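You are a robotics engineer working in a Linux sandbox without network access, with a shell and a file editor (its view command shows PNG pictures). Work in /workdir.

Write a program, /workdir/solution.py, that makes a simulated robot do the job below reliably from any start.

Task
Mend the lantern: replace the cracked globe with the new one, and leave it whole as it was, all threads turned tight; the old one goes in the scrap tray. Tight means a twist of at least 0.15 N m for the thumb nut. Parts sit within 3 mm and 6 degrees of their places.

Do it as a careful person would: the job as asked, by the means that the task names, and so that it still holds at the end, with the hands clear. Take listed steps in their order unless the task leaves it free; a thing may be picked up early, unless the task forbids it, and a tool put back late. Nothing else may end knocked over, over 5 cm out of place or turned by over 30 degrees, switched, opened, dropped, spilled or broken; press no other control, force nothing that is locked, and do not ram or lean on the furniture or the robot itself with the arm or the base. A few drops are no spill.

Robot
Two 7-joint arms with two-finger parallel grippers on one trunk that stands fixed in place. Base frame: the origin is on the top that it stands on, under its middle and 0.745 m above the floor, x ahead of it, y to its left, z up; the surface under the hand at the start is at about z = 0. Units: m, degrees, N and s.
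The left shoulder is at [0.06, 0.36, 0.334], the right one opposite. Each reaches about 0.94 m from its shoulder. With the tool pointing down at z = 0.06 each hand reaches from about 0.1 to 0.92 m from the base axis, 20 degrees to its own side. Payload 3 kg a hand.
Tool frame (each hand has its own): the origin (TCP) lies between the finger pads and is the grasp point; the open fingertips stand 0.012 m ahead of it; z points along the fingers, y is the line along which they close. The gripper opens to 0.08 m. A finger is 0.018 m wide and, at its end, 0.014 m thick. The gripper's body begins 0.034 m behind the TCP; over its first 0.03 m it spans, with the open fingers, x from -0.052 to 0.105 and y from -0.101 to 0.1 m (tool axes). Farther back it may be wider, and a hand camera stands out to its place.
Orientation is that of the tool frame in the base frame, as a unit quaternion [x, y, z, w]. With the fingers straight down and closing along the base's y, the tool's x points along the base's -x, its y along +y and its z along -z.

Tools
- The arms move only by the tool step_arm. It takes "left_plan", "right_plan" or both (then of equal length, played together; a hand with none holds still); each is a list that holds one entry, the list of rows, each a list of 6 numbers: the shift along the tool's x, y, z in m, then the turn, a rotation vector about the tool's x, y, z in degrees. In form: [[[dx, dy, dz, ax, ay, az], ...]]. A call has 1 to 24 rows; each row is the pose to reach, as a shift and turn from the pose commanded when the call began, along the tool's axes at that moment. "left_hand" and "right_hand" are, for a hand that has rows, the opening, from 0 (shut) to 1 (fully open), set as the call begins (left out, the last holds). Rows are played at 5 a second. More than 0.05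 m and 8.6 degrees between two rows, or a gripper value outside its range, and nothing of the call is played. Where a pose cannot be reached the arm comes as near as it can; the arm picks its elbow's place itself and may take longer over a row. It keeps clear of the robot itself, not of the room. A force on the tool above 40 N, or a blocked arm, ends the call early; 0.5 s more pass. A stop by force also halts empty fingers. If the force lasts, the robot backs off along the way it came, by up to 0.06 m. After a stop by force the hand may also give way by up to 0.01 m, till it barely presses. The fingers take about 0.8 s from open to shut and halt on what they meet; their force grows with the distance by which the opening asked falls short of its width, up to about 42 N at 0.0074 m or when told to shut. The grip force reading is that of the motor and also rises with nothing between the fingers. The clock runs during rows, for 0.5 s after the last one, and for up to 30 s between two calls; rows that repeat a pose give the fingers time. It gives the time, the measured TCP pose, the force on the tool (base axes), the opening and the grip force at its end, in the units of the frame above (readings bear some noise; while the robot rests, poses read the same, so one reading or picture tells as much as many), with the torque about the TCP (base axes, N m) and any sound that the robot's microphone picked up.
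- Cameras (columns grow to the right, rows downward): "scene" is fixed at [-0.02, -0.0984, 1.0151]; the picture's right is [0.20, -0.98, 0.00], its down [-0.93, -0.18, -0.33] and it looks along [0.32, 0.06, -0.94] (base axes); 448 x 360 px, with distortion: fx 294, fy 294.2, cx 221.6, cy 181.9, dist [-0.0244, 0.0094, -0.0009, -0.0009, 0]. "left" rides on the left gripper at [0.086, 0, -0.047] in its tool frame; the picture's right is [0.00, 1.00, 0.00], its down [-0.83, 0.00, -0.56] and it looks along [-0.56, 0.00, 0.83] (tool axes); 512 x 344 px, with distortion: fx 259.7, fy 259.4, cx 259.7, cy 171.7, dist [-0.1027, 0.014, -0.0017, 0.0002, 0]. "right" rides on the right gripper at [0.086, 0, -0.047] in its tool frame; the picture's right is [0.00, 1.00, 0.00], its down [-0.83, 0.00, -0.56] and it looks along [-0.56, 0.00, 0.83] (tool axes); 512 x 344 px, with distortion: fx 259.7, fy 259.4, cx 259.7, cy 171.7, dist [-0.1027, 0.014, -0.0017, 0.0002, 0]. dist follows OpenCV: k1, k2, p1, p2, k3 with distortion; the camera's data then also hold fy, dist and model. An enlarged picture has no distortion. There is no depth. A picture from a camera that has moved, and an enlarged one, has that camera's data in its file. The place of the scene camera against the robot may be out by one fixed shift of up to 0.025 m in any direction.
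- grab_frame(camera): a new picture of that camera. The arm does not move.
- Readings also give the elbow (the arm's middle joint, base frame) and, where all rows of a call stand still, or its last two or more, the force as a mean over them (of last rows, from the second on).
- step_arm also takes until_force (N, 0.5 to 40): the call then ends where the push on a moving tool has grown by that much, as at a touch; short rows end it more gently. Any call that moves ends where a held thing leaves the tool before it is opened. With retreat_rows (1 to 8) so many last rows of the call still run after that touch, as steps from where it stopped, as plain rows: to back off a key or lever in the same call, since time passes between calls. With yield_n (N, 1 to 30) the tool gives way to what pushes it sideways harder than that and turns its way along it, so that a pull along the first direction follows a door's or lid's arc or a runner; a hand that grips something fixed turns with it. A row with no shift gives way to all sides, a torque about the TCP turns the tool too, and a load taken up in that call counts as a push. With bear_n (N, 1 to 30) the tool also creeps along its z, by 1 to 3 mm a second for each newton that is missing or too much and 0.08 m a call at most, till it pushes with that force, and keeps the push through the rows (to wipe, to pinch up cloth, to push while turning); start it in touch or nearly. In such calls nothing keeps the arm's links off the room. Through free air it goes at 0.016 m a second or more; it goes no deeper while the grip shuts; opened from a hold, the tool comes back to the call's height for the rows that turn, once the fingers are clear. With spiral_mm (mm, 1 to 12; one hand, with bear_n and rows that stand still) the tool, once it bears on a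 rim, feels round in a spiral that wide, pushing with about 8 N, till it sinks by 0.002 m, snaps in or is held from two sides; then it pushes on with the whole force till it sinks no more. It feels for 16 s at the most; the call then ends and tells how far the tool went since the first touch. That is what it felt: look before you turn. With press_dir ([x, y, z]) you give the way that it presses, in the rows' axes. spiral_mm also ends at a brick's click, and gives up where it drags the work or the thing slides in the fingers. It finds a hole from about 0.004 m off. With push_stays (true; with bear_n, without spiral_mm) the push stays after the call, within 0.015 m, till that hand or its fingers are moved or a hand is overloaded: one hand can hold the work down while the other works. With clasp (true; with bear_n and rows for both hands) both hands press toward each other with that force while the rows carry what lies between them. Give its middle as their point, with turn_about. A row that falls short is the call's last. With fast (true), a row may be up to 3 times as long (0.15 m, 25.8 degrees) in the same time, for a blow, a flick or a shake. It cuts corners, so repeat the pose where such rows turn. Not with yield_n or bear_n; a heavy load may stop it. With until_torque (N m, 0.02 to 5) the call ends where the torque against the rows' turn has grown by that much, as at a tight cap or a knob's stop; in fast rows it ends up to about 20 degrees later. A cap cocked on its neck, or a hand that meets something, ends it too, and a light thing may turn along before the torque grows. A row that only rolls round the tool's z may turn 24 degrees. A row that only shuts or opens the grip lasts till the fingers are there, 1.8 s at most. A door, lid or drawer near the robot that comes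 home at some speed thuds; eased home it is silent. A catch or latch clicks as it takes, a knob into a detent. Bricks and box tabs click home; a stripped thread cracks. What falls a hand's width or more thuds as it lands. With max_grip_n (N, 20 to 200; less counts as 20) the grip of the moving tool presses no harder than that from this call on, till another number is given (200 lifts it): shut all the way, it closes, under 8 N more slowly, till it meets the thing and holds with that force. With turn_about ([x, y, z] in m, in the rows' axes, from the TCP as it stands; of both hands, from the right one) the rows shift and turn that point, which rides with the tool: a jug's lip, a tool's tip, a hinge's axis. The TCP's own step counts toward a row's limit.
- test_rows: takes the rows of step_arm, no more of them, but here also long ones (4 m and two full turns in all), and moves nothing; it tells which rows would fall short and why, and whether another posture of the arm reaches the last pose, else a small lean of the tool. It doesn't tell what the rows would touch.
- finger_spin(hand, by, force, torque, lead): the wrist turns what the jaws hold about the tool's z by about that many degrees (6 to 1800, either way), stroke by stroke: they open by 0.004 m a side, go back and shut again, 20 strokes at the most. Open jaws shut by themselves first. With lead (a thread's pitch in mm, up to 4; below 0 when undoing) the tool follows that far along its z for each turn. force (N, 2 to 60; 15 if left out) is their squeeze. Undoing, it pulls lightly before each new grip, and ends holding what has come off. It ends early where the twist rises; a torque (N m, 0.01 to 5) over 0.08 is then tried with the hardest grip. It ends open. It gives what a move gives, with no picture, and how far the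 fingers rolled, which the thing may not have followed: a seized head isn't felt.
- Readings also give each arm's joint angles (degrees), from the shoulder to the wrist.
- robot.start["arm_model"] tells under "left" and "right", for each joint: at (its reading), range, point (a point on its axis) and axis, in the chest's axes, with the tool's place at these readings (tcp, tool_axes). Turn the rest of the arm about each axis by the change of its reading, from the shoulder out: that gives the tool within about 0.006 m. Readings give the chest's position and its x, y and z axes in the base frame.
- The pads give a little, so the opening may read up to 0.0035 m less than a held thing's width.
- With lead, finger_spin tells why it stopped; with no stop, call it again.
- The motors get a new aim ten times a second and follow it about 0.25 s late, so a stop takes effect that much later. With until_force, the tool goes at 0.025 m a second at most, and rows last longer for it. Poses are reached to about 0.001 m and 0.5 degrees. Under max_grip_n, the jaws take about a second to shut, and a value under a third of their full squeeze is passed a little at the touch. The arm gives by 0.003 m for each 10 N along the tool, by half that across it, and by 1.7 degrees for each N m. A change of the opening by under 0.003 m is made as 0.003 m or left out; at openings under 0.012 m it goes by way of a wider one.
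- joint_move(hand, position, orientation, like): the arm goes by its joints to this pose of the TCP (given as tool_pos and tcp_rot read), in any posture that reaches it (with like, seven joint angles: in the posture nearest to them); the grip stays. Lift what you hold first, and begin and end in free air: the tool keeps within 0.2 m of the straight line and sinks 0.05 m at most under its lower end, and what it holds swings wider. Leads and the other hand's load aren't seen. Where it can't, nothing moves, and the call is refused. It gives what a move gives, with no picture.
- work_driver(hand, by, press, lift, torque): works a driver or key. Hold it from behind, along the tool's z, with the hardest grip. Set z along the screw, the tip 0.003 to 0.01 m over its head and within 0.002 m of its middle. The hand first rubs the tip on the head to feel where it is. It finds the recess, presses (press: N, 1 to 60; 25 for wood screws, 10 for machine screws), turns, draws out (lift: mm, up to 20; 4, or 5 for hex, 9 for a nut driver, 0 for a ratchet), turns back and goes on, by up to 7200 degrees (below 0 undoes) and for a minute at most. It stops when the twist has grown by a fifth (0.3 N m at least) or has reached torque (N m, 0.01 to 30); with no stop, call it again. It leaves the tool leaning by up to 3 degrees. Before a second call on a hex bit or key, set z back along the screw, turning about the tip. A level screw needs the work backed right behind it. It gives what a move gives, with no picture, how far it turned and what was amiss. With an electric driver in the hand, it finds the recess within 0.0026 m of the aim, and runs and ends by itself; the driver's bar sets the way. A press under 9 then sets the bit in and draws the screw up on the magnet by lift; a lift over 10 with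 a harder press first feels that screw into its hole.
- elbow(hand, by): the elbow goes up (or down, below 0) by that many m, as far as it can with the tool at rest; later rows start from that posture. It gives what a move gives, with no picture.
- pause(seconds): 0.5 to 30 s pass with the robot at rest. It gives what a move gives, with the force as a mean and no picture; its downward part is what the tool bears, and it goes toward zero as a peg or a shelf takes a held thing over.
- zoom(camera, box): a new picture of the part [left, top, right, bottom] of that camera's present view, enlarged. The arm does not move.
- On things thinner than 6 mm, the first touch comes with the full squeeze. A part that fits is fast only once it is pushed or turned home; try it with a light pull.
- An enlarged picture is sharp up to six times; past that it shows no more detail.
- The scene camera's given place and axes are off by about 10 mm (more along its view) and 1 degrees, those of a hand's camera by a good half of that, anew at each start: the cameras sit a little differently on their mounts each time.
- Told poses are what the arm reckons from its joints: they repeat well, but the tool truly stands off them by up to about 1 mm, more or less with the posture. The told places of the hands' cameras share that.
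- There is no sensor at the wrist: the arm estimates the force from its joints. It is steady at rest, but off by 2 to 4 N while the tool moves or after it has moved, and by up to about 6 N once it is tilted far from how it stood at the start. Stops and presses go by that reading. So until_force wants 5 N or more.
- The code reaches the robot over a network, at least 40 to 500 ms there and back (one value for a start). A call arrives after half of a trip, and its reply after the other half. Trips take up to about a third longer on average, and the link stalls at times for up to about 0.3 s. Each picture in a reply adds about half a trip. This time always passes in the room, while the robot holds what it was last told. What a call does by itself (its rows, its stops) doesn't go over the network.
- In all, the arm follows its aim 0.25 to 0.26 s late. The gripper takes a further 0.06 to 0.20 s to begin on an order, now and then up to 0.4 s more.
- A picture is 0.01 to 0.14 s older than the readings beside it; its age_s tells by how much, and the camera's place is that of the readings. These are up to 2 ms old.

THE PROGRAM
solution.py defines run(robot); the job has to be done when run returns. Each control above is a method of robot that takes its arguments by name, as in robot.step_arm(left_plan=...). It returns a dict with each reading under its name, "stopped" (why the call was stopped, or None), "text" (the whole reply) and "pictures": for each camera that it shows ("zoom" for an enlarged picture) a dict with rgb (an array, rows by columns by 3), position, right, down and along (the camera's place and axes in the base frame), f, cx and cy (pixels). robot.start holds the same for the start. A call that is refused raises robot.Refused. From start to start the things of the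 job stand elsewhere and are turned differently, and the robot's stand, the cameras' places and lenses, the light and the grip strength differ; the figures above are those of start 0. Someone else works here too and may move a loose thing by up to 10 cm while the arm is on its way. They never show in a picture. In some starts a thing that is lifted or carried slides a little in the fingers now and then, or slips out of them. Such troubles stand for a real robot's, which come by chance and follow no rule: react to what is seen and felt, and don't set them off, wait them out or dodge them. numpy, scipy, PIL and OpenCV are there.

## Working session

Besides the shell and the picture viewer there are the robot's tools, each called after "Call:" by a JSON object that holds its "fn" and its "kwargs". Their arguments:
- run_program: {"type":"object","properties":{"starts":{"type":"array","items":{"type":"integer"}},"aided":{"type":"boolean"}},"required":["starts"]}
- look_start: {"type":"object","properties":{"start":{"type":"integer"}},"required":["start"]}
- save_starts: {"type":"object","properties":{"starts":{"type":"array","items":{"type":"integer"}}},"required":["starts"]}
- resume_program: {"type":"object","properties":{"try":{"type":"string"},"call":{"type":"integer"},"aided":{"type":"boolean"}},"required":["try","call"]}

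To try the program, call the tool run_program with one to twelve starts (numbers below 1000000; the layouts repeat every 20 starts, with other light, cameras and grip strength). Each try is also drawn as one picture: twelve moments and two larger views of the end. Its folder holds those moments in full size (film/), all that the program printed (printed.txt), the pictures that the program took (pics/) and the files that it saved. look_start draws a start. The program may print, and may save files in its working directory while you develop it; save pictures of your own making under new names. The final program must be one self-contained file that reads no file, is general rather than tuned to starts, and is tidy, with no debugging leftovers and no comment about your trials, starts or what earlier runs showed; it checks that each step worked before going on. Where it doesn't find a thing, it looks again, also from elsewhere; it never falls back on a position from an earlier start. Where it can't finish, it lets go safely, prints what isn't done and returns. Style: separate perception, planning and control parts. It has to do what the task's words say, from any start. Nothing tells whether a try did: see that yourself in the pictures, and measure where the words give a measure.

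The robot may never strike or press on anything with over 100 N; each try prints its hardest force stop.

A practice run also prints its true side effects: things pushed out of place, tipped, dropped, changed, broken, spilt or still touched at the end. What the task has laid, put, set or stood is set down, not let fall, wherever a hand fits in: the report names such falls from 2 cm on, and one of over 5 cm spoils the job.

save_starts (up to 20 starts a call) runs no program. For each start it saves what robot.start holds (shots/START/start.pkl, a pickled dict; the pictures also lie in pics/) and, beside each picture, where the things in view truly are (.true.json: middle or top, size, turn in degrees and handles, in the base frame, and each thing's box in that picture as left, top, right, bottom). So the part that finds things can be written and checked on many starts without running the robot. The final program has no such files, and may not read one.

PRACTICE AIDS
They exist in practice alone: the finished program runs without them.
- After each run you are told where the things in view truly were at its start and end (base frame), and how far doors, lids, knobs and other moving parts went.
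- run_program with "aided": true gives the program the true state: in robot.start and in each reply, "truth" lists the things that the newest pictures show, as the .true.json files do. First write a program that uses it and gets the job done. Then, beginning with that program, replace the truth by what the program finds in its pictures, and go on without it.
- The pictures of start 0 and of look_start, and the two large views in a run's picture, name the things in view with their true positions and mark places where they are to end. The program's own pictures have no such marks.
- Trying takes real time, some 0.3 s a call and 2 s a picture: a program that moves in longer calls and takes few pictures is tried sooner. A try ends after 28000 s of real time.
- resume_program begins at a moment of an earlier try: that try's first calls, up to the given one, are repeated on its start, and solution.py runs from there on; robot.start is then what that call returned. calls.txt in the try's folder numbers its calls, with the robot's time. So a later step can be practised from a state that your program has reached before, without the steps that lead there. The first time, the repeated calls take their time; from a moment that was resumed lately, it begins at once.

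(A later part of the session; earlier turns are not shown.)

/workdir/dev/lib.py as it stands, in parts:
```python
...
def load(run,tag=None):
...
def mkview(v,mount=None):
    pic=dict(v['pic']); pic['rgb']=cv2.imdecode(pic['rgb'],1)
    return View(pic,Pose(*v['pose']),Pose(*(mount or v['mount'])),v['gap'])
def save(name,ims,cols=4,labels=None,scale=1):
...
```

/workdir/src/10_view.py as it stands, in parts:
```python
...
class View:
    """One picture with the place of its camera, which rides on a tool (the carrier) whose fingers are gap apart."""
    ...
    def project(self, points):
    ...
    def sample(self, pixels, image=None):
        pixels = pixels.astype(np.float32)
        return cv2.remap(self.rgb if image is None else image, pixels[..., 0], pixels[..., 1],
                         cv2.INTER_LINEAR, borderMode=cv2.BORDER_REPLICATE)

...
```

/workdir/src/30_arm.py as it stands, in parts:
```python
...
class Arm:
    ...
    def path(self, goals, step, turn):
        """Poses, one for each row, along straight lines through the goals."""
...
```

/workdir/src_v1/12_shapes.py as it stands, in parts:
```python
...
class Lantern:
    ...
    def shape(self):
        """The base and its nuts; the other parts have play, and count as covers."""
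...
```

```bash
cd /workdir && ls runs | tail -8; grep -n -B8 -A8 "passed its limit" runs/024_start108/log.txt | cut -c1-330; cat dev/lib.py | head -60
```

```text
023_start121
023_start124
024_start102
024_start105
024_start106
024_start108
024_start117
024_start132
143-      stroke 96 off [ 0.3 -0.2  5.3] shift [-0. -0. -0.] moved [-0.3  0.   0.3] [-1.   1.5  0.5] 0.0236
144-nut 1 0.88 [ 0.2575 -0.0376  0.152 ] rise 5.79 5.93 tool [ 0.2 -0.1  6.3] yaw -142 [-0.8  0.7  1.4] 479.5
145-  #81 [482] lantern sup 0.81 [260.8   9.9   0. ] yaw 86.1 tilt 0.1 
146-  #82 [488] thumb nut sup 0.83 [257.6 -37.6 152. ] yaw 86.1 tilt 0.1 
147-pull thumb nut [ 0.8  0.  -1.2] 0.0239
148-pull thumb nut [ 0.7  0.1 -1.1] 0.0239
149-  #83 [505] held thumb nut sup 0.82 [365.6 240.6 199.4] yaw -0.0 tilt 0.3 in hand [0.3 0.  0.5] pitch 0.3 gap 0.0239
150-spot [0.366 0.24 ] -180.0 1.0
151:  ~[517.5] l [0.3672 0.2394 0.0183] yaw -180 err [ 0.8 -0.1  8.8] F [-0.6, 1.2, 1.7] Tz -0.09 gap 0.0239 q7 -171.6 stopped in row 12 (left hand): the force on the tool passed its limit at 40 N (the readings are from after the 
152-  #84 [518] held thumb nut sup 0.88 [367.9 239.4  18. ] yaw -0.4 tilt 0.1 in hand [ 0.7 -0.   0.3] pitch 0.3 gap 0.0239
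153-down thumb nut True 4.0 [-0.6  1.2  1.7]
154-  #85 [520] thumb nut sup 0.81 [367.2 239.3  17.6] yaw -0.4 tilt 0.1 
155-STEP 3 take off the hood 522.8 real 874
156-   truth lan base [0.26, 0.01, 0.071] -94.0 t0 | newglobe [0.247, 0.302, 0.042] -169.0 t0 | lan hood [0.261, 0.01, 0.143] -94.0 t0 | thub nut [0.382, 0.111, 0.007] 92.0 t0 | thub nut [0.367, 0.239, 0.011] 89.0 t0 | craglobe [0.262, 0.01, 0.09] -94.0 t0
157-  #86 [525] lantern sup 0.80 [260.8  10.3  -0.1] yaw 86.3 tilt 0.0 
158-  #87 [529] hood sup 0.84 [261.8  10.1 163.2] yaw 86.1 tilt 0.2 
159-pull hood [ 0.6 -0.4 -1.9] 0.0213
# offline helpers: exec sources, load saved views
import glob,pickle,sys,os
import numpy as np, cv2
exec(''.join(open(f).read() for f in sorted(glob.glob('/workdir/src/*.py'))),globals())
np.set_printoptions(precision=4, suppress=True, linewidth=200)
def log(*a): pass
SC=[]
def debug_scores(x): SC.append(np.round(x,2))
def load(run,tag=None):
    out=[]
    with open(f'/workdir/runs/{run}/views.pkl','rb') as f:
        try:
            while True:
                v=pickle.load(f)
                if tag is None or v['tag'].startswith(tag): out.append(v)
        except EOFError: pass
    return out
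def mkview(v,mount=None):
    pic=dict(v['pic']); pic['rgb']=cv2.imdecode(pic['rgb'],1)
    return View(pic,Pose(*v['pose']),Pose(*(mount or v['mount'])),v['gap'])
def save(name,ims,cols=4,labels=None,scale=1):
    ims=[np.clip(i,0,255).astype(np.uint8) for i in ims]; ims=[np.dstack([i]*3) if i.ndim==2 else i for i in ims]
    ims=[cv2.resize(i,None,fx=scale,fy=scale,interpolation=cv2.INTER_AREA) for i in ims]
    h=max(i.shape[0] for i in ims); w=max(i.shape[1] for i in ims); rows=-(-len(ims)//cols)
    out=np.zeros((rows*h,cols*w,3),np.uint8)
    for k,i in enumerate(ims):
        i=np.ascontiguousarray(i)
        if labels: cv2.putText(i,str(labels[k]),(3,13),0,0.45,(255,255,0),1)
        out[k//cols*h:k//cols*h+i.shape[0],k%cols*w:k%cols*w+i.shape[1]]=i
    cv2.imwrite(name,out[...,::-1])
def things(vs):
    T={}
    for v in vs:
        for o in v['truth'] or []:
            if 'centre' in o: T[o['name']]=o
    return T
def draw(im,view,pts,col=(255,0,255)):
    for p in view.project(np.asarray(pts).reshape(-1,3)):
        if 0<=p[0]<im.shape[1] and 0<=p[1]<im.shape[0]: im[int(p[1]+.5)%im.shape[0],int(p[0]+.5)%im.shape[1]]=col

def overlay(s,k=3,pad=12,size=None):
    w=s.view; pts,_=s.outline(s.pose); px=w.project(s.pose.carry(pts)); px=px[w.holds(px)]
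    lo=np.maximum(px.min(0)-pad,0).astype(int); hi=np.minimum(px.max(0)+pad,[w.width,w.height]).astype(int)
    if size: k=min(size[0]/(hi-lo)[0],size[1]/(hi-lo)[1])
    im=np.ascontiguousarray(np.clip(cv2.resize(w.rgb[lo[1]:hi[1],lo[0]:hi[0]],None,fx=k,fy=k,interpolation=cv2.INTER_CUBIC),0,255).astype(np.uint8))
    f=lambda p:tuple(np.round((p-lo+0.5)*k-0.5).astype(int).tolist())
    for p in px: cv2.circle(im,f(p),1,(255,0,0),-1)
    if len(getattr(s,'points',[])):
        q=w.project(s.pose.carry(s.points))
        for p,e in zip(q,s.errors(s.pose)):
            if abs(e)<0.7: cv2.circle(im,f(p),1,(0,255,255),-1)
    return im
```

```bash
cd /workdir && grep -n -i -A3 -B3 "40 N" runs/024_start108/calls.txt | cut -c1-400 | head -30; ls runs/024_start108 | head -30; python3 - <<'E'
from dev.lib import *
vs=load('024_start108')
sel=[v for v in vs if v['n'] in (83,84,85)]
save('my/a108.png',[mkview(v).rgb for v in sel],3)
for o in sel[0]['truth']: print({k:o[k] for k in o if k!='box'})
E
```

```text
calls.txt
cp_1.pkl
cp_10.pkl
cp_11.pkl
cp_2.pkl
cp_3.pkl
cp_4.pkl
cp_5.pkl
cp_6.pkl
cp_7.pkl
cp_8.pkl
cp_9.pkl
film
film.png
log.txt
pics
printed.txt
solution.py
views.pkl
{'name': 'lantern base', 'centre': [0.26, 0.01, 0.071], 'size': [0.12, 0.12, 0.141], 'yaw': -94.0, 'tilt': 0, 'foot_top_z': [0.0, 0.141]}
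{'name': 'new globe', 'centre': [0.247, 0.302, 0.042], 'size': [0.056, 0.056, 0.075], 'yaw': -169.0, 'tilt': 0, 'foot_top_z': [0.004, 0.079]}
{'name': 'lantern hood', 'centre': [0.261, 0.01, 0.143], 'size': [0.118, 0.068, 0.041], 'yaw': -94.0, 'tilt': 0, 'foot_top_z': [0.122, 0.163]}
{'name': 'thumb nut', 'centre': [0.382, 0.111, 0.007], 'size': [0.025, 0.025, 0.014], 'yaw': 92.0, 'tilt': 0, 'foot_top_z': [0.0, 0.014]}
{'name': 'thumb nut', 'centre': [0.365, 0.241, 0.193], 'size': [0.025, 0.025, 0.014], 'yaw': 89.0, 'tilt': 0, 'foot_top_z': [0.186, 0.2]}
{'name': 'cracked globe', 'centre': [0.262, 0.01, 0.09], 'size': [0.056, 0.056, 0.075], 'yaw': -94.0, 'tilt': 0, 'foot_top_z': [0.052, 0.127]}
{'name': 'scrap tray', 'top': [0.366, -0.218, 0.004], 'size': [0.162, 0.142], 'yaw': -95.0}
{'name': 'parts tray', 'centre': [0.297, 0.299, 0.008], 'size': [0.24, 0.27, 0.015], 'yaw': -95.0, 'tilt': 0, 'foot_top_z': [0.0, 0.015]}
{'name': 'leaflet', 'centre': [0.576, -0.055, 0.133], 'size': [0.42, 0.193, 0.265], 'yaw': -94.0, 'tilt': 0, 'foot_top_z': [0.0, 0.265]}
```

View /workdir/my/a108.png

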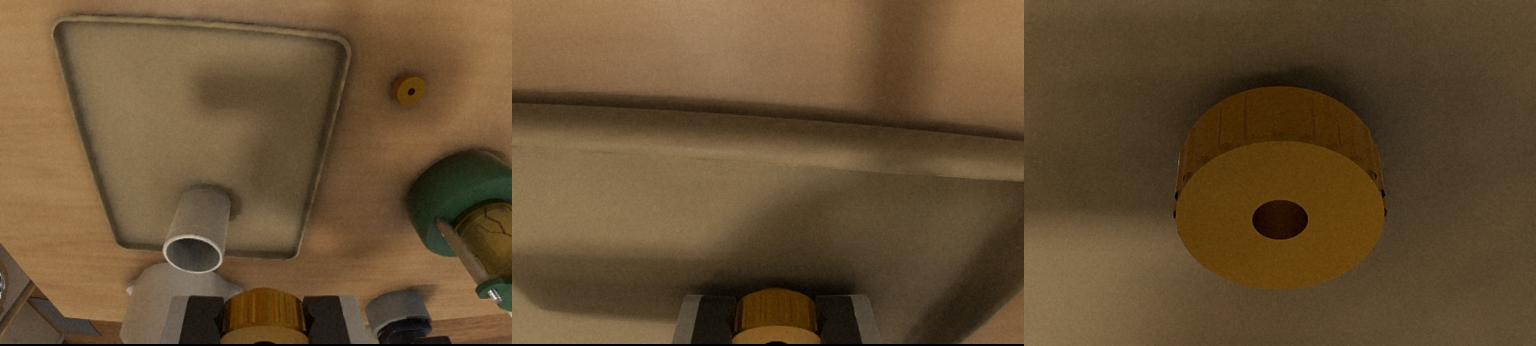

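```bash
cd /workdir && head -3 runs/024_start108/calls.txt | cut -c1-300; grep -n "51[0-9]\.[0-9]" runs/024_start108/calls.txt | cut -c1-500 | head; cat runs/024_start108/printed.txt | cut -c1-300| head -20; grep -h "~\[" runs/02[24]_*/log.txt | grep -o "stopped in row.*" | sed 's/row [0-9]*/row N/; s/[0-9.]* N/X N/' | cut -c1-110 | sort | uniq -c
```

```text
1 1.1 s step_arm
2 2.6 s step_arm
3 6.9 s joint_move
302:302 514.4 s step_arm
303:303 517.5 s step_arm
304:304 517.8 s grab_frame
305:305 519.2 s step_arm
973:973 1513.8 s step_arm
974:974 1514.8 s step_arm
975:975 1515.8 s step_arm
976:976 1516.8 s step_arm
977:977 1517.7 s step_arm
978:978 1519.2 s step_arm
A nut is tight, at about 0.34 N m.
A nut is tight, at about 0.34 N m.
The lantern is mended.
     73 stopped in rowX N (left hand): the force on the tool changed by as much as was asked; the commanded pose now l
      1 stopped in rowX N (left hand): the force on the tool passed its limit at 40 N (the readings are from after the
      2 stopped in rowX N (left hand): the held thing left the tool; the commanded pose is now the measured one 
     22 stopped in rowX N (right hand): the force on the tool changed by as much as was asked; the commanded pose now 
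```

```bash
cd /workdir && cat > dev/moves.py <<'E'
# list jumps of things between consecutive views (truth)
import sys,glob,os
from dev.lib import *
for run in sorted(os.path.basename(p) for a in sys.argv[1:] for p in glob.glob(f'runs/{a}*')):
    try: vs=load(run)
    except Exception as e: continue
    last={}
    for v in vs:
        T=[o for o in v['truth'] or [] if 'centre' in o]
        for o in T:
            c=np.array(o['centre']); n=o['name']
            low=o['foot_top_z'][0]<0.006
            if n=='thumb nut':
                prev=last.get(n,[])
                if low and prev and all(np.linalg.norm(c-p)>0.02 for p in prev) and np.linalg.norm(c[:2]-v['pose'][0][:2])>0.02:
                    print(run,v['n'],v['clock'],n,'now',c,'known',[p.round(3).tolist() for p in prev],'tool',v['pose'][0].round(3),'tilt',o['tilt'], 'L',last.get('lantern base'))
                if low and all(np.linalg.norm(c-p)>0.02 for p in prev): last[n]=prev+[c]
            else:
                p=last.get(n)
                if p is not None and low and abs(p[2]-c[2])<0.01 and np.linalg.norm(c-p)>0.03:
                    print(run,v['n'],v['clock'],n,p,'->',c,'d',round(float(np.linalg.norm(c-p)),3),'tool',v['pose'][0].round(3),'L',last.get('lantern base'))
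                last[n]=c
E
python3 -m dev.moves 017 019 022 024 2>&1 | cut -c1-260; python3 - <<'E'
import json,glob,numpy as np
for s in range(20):
    T={}
    for f in glob.glob(f'/workdir/shots/{s}/**/*.true.json',recursive=True):
        d=json.load(open(f)); d=d if isinstance(d,list) else d.get('things',d)
        for o in d: T[o['name']]=o
    g=lambda n:(T[n].get('centre') or T[n].get('top'))[:2] if n in T else None
    G=g('new globe')
    print(s,'L',g('lantern base'),'G',G,'r',G and round(float(np.hypot(G[0]-.06,G[1]-.36)),3),'tray',g('parts tray'),'scrap',g('scrap tray'),'leaf',g('leaflet'))
E
```

```text
Traceback (most recent call last):
  File "/workdir/dev/moves.py", line 12, in <module>
    low=o['foot_top_z'][0]<0.006
        ~^^^^^^^^^^^^^^
KeyError: 'foot_top_z'
0 L [0.147, -0.097] G [0.246, 0.237] r 0.223 tray None scrap [0.305, -0.3] leaf [0.579, -0.187]
1 L [0.145, 0.04] G [0.342, 0.221] r 0.314 tray [0.307, 0.268] scrap [0.246, -0.189] leaf [0.573, 0.054]
2 L [0.382, 0.002] G [0.211, 0.204] r 0.217 tray None scrap [0.328, -0.2] leaf [0.575, 0.03]
3 L [0.194, -0.117] G [0.227, 0.069] r 0.336 tray None scrap [0.246, -0.327] leaf [0.575, -0.146]
4 L [0.206, -0.2] G [0.258, 0.1] r 0.327 tray None scrap [0.291, -0.405] leaf [0.537, -0.245]
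5 L [0.355, -0.013] G [0.343, 0.171] r 0.34 tray [0.316, 0.253] scrap [0.28, -0.227] leaf [0.575, 0.03]
6 L [0.31, -0.005] G [0.225, 0.221] r 0.216 tray [0.327, 0.242] scrap [0.336, -0.206] leaf [0.575, 0.03]
7 L [0.224, 0.066] G [0.239, 0.301] r 0.188 tray [0.28, 0.316] scrap [0.257, -0.166] leaf [0.547, 0.077]
8 L [0.261, 0.012] G [0.247, 0.302] r 0.196 tray [0.297, 0.299] scrap [0.366, -0.218] leaf [0.576, -0.055]
9 L [0.373, -0.001] G [0.255, 0.252] r 0.223 tray None scrap [0.301, -0.254] leaf [0.575, 0.03]
10 L [0.224, -0.097] G [0.33, 0.112] r 0.367 tray None scrap [0.273, -0.294] leaf [0.571, -0.094]
11 L [0.268, 0.085] G [0.34, 0.258] r 0.298 tray None scrap [0.25, -0.151] leaf [0.575, 0.08]
12 L [0.192, -0.103] G [0.219, 0.186] r 0.236 tray None scrap [0.3, -0.311] leaf [0.538, -0.159]
13 L [0.292, -0.058] G [0.278, 0.1] r 0.339 tray [0.269, 0.188] scrap [0.29, -0.342] leaf [0.543, -0.058]
14 L [0.36, -0.098] G [0.254, 0.124] r 0.306 tray [0.263, 0.157] scrap [0.279, -0.3] leaf [0.567, -0.044]
15 L [0.334, -0.014] G [0.257, 0.24] r 0.231 tray None scrap [0.351, -0.295] leaf [0.575, -0.02]
16 L [0.254, -0.038] G [0.272, 0.168] r 0.286 tray None scrap [0.293, -0.287] leaf [0.549, -0.103]
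17 L [0.255, -0.122] G [0.266, 0.186] r 0.27 tray [0.288, 0.2] scrap [0.274, -0.33] leaf [0.557, -0.036]
18 L [0.313, 0.046] G [0.217, 0.238] r 0.199 tray [0.311, 0.274] scrap [0.327, -0.233] leaf [0.574, 0.077]
19 L [0.235, -0.069] G [0.245, 0.117] r 0.305 tray None scrap [0.31, -0.263] leaf [0.586, -0.136]
```

```bash
cd /workdir && sed -i "s/low=o\['foot_top_z'\]\[0\]<0.006/low=o.get('foot_top_z',[0])[0]<0.006/" dev/moves.py && python3 -m dev.moves 017 019 022 024 2>&1 | cut -c1-260; python3 - <<'E'
from dev.lib import *
vs=load('024_start108','survey')
save('my/a108s.png',[mkview(v).rgb for v in vs[:3]]+[cv2.imread('start0/pics/000_scene.png')[...,::-1]],2)
E
```

```text
024_start105 82 483.8 thumb nut now [ 0.462 -0.272  0.007] known [[0.206, 0.063, 0.007]] tool [ 0.338 -0.027  0.206] tilt 0 L [ 0.355 -0.017  0.071]
024_start105 100 628.5 lantern hood [ 0.142 -0.064  0.021] -> [ 0.088 -0.144  0.021] d 0.097 tool [ 0.141 -0.065  0.075] L [ 0.355 -0.017  0.071]
024_start106 148 923.6 thumb nut now [0.334 0.235 0.011] known [[0.142, -0.112, 0.007], [0.383, 0.256, 0.011]] tool [0.383 0.256 0.053] tilt 0 L [ 0.318 -0.013  0.071]
024_start117 114 642.7 thumb nut now [0.253 0.009 0.007] known [[0.318, 0.031, 0.007], [0.414, -0.321, 0.007]] tool [0.318 0.03  0.048] tilt 0 L [ 0.255 -0.121  0.071]
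024_start132 108 754.6 new globe [0.286 0.128 0.042] -> [0.312 0.19  0.042] d 0.067 tool [0.286 0.128 0.114] L [ 0.193 -0.103  0.071]
```

View /workdir/my/a108s.png

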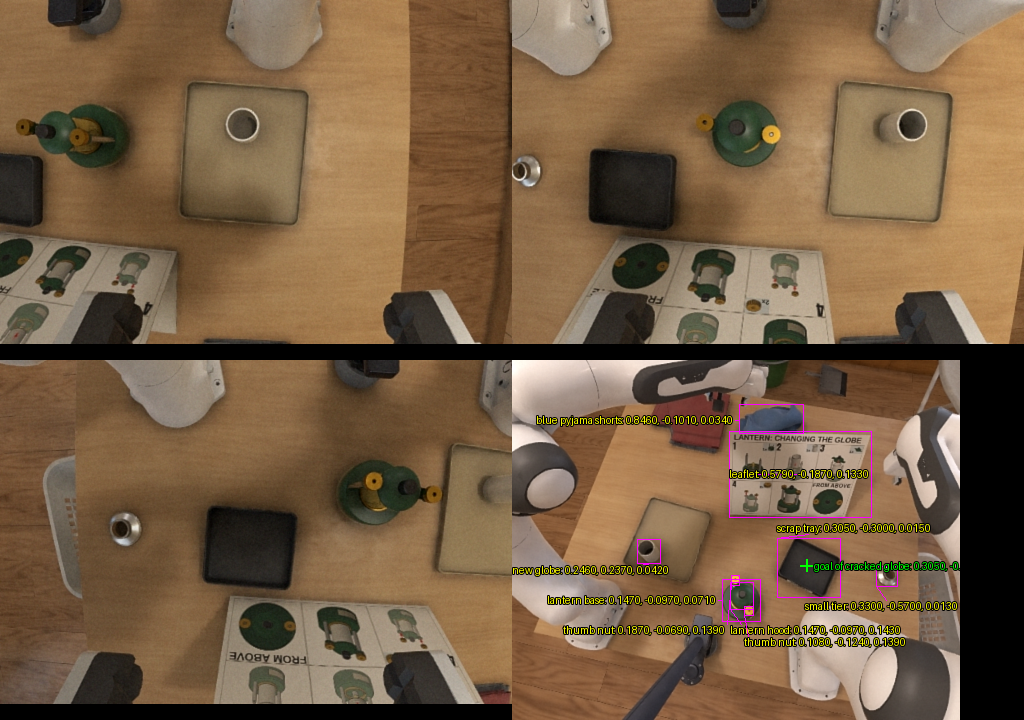

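```bash
cd /workdir && python3 - <<'E'
from dev.lib import *
ims=[]
for s in range(20):
    st=pickle.load(open(f'shots/{s}/start.pkl','rb')); p=st['pictures']['scene']
    ax=np.c_[p['right'],p['down'],p['along']]
    v=View.__new__(View); v.rgb=np.asarray(p['rgb'],np.float32); v.height,v.width=v.rgb.shape[:2]
    v.focal=np.array([p['f'],p.get('fy',p['f'])]); v.middle=np.array([p['cx'],p['cy']]); v.dist=np.array(p.get('dist',np.zeros(5))); v.origin=np.array(p['position']); v.axes=ax
    c=0.005; X,Y=np.meshgrid(np.arange(1.0,-0.15,-c),np.arange(0.8,-0.8,-c),indexing='ij')
    px=v.project(np.dstack([X,Y,0*X])); im=v.sample(px); im[(px[...,0]<0)|(px[...,0]>v.width)|(px[...,1]<0)|(px[...,1]>v.height)]=0
    im=np.ascontiguousarray(im.clip(0,255).astype(np.uint8)); f=lambda x,y:(int((0.8-y)/c),int((1.0-x)/c))
    cv2.rectangle(im,f(0.62,0.45),f(0.12,-0.45),(255,0,255),1); ims.append(im)
save('my/edges.png',ims,5,list(range(20)))
E
```

```text
(no output)
```

View /workdir/my/edges.png

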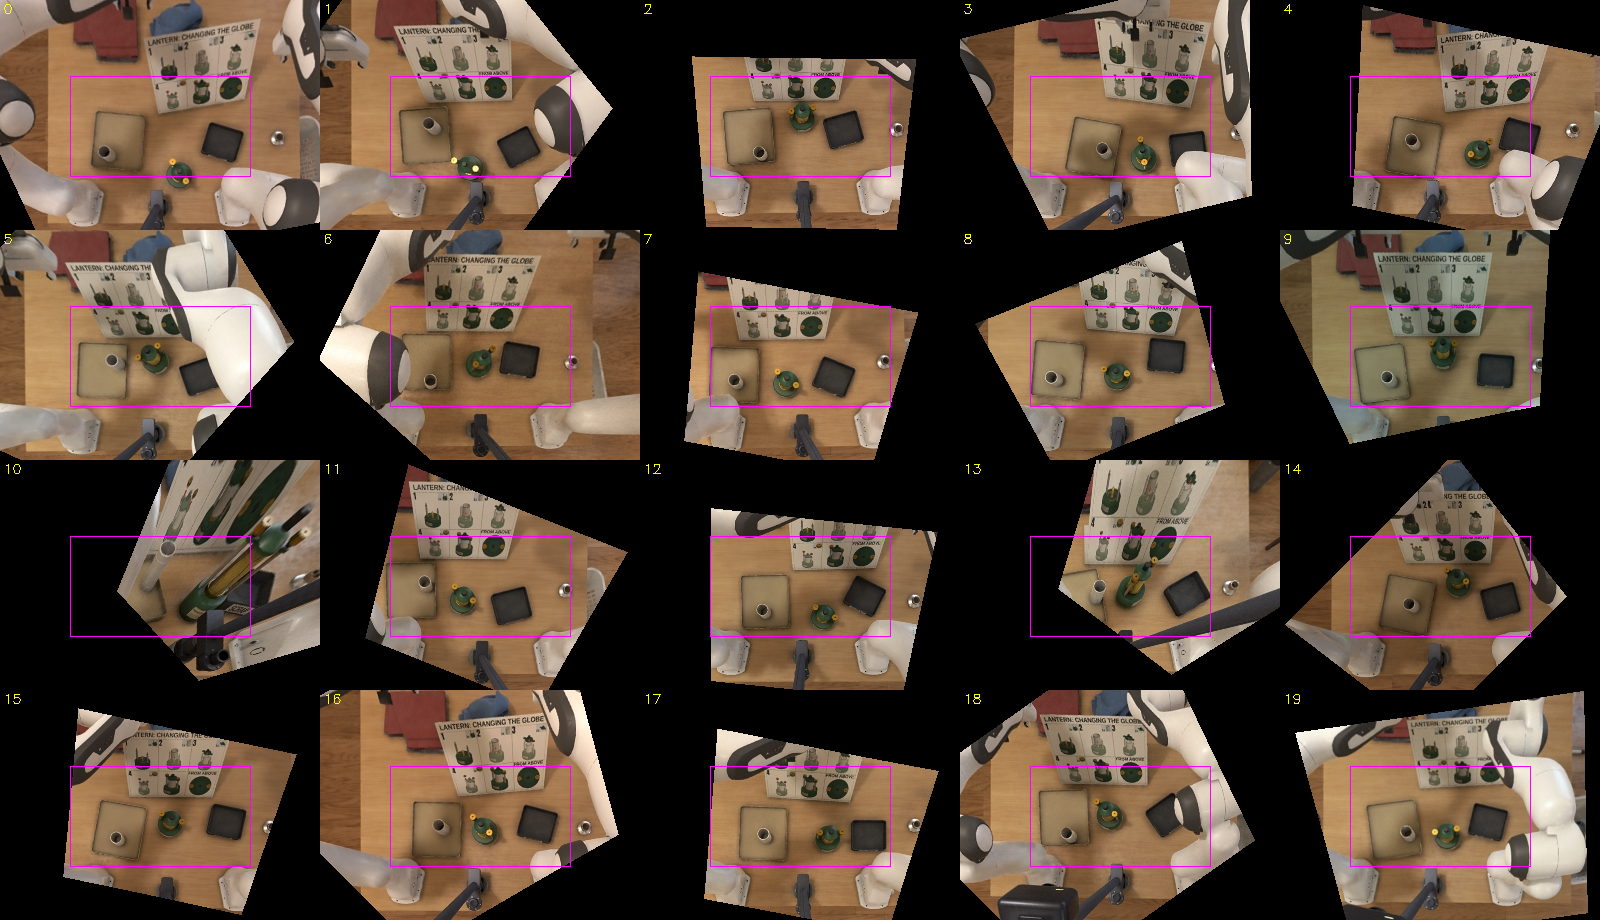

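```bash
cd /workdir && grep -n -B6 -A6 "slipped" runs/024_start105/log.txt | cut -c1-400 | head -40; awk '$2>455 && $2<486' runs/024_start105/calls.txt
```

```text
142-  #80 [457] thumb nut sup 0.83 [328.6  23.  152.5] yaw -56.5 tilt 0.0 
143-pull thumb nut [-0.3 -0.4 -1.4] 0.0237
144-pull thumb nut [-1.   1.2 -0.3] 0.0237
145-  #81 [471] held thumb nut sup 1.00 [ 461.5 -272.4  199.3] yaw -89.9 tilt 0.6 in hand [-0.1 -0.   1.6] pitch 0.0 gap 0.0237
146-spot [ 0.462 -0.272] -90.0 1.0
147-  ~[477.2] l [ 0.4618 -0.2723  0.1006] yaw -90 err [-0.2 -0.4 74. ] F [-0.2, 0.6, 1.3] Tz 0.27 gap 0.0 q7 -23.0 stopped in row 9 (left hand): the held thing left the tool; the commanded pose is now the measured one 
148:TROUBLE the thumb nut slipped out of the fingers 477.2 
149-   truth lan base [0.355, -0.017, 0.071] -57.0 t0 | newglobe [0.343, 0.17, 0.042] 151.0 t0 | lan hood [0.356, -0.017, 0.143] -57.0 t0 | thub nut [0.462, -0.272, 0.007] 46.0 t0 | thub nut [0.206, 0.063, 0.007] -173.0 t0 | craglobe [0.356, -0.017, 0.09] -57.0 t0
150-STEP 3 take off the hood 481.1 real 820
151-   truth lan base [0.355, -0.017, 0.071] -57.0 t0 | newglobe [0.343, 0.17, 0.042] 151.0 t0 | lan hood [0.356, -0.017, 0.143] -57.0 t0 | thub nut [0.462, -0.272, 0.007] 46.0 t0 | thub nut [0.206, 0.063, 0.007] -173.0 t0 | craglobe [0.356, -0.017, 0.09] -57.0 t0
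152-  #82 [484] lantern sup 0.80 [355.2 -16.4  -0.1] yaw -56.3 tilt 0.1 
153-  #83 [487] hood sup 0.80 [355.7 -17.4 162.8] yaw -56.6 tilt 0.0 
154-pull hood [ 0.8  1.  -1.3] 0.0214
281 455.3 s step_arm
282 456.8 s step_arm
283 457.0 s zoom
284 458.4 s step_arm
285 460.5 s step_arm
286 462.0 s step_arm
287 463.1 s step_arm
288 464.5 s step_arm
289 465.6 s step_arm
290 466.6 s step_arm
291 467.6 s test_rows
292 470.9 s step_arm
293 471.2 s grab_frame
294 472.6 s step_arm
295 477.2 s step_arm
296 479.6 s step_arm
297 481.1 s step_arm
298 483.8 s step_arm
299 484.1 s grab_frame
300 484.8 s test_rows
```

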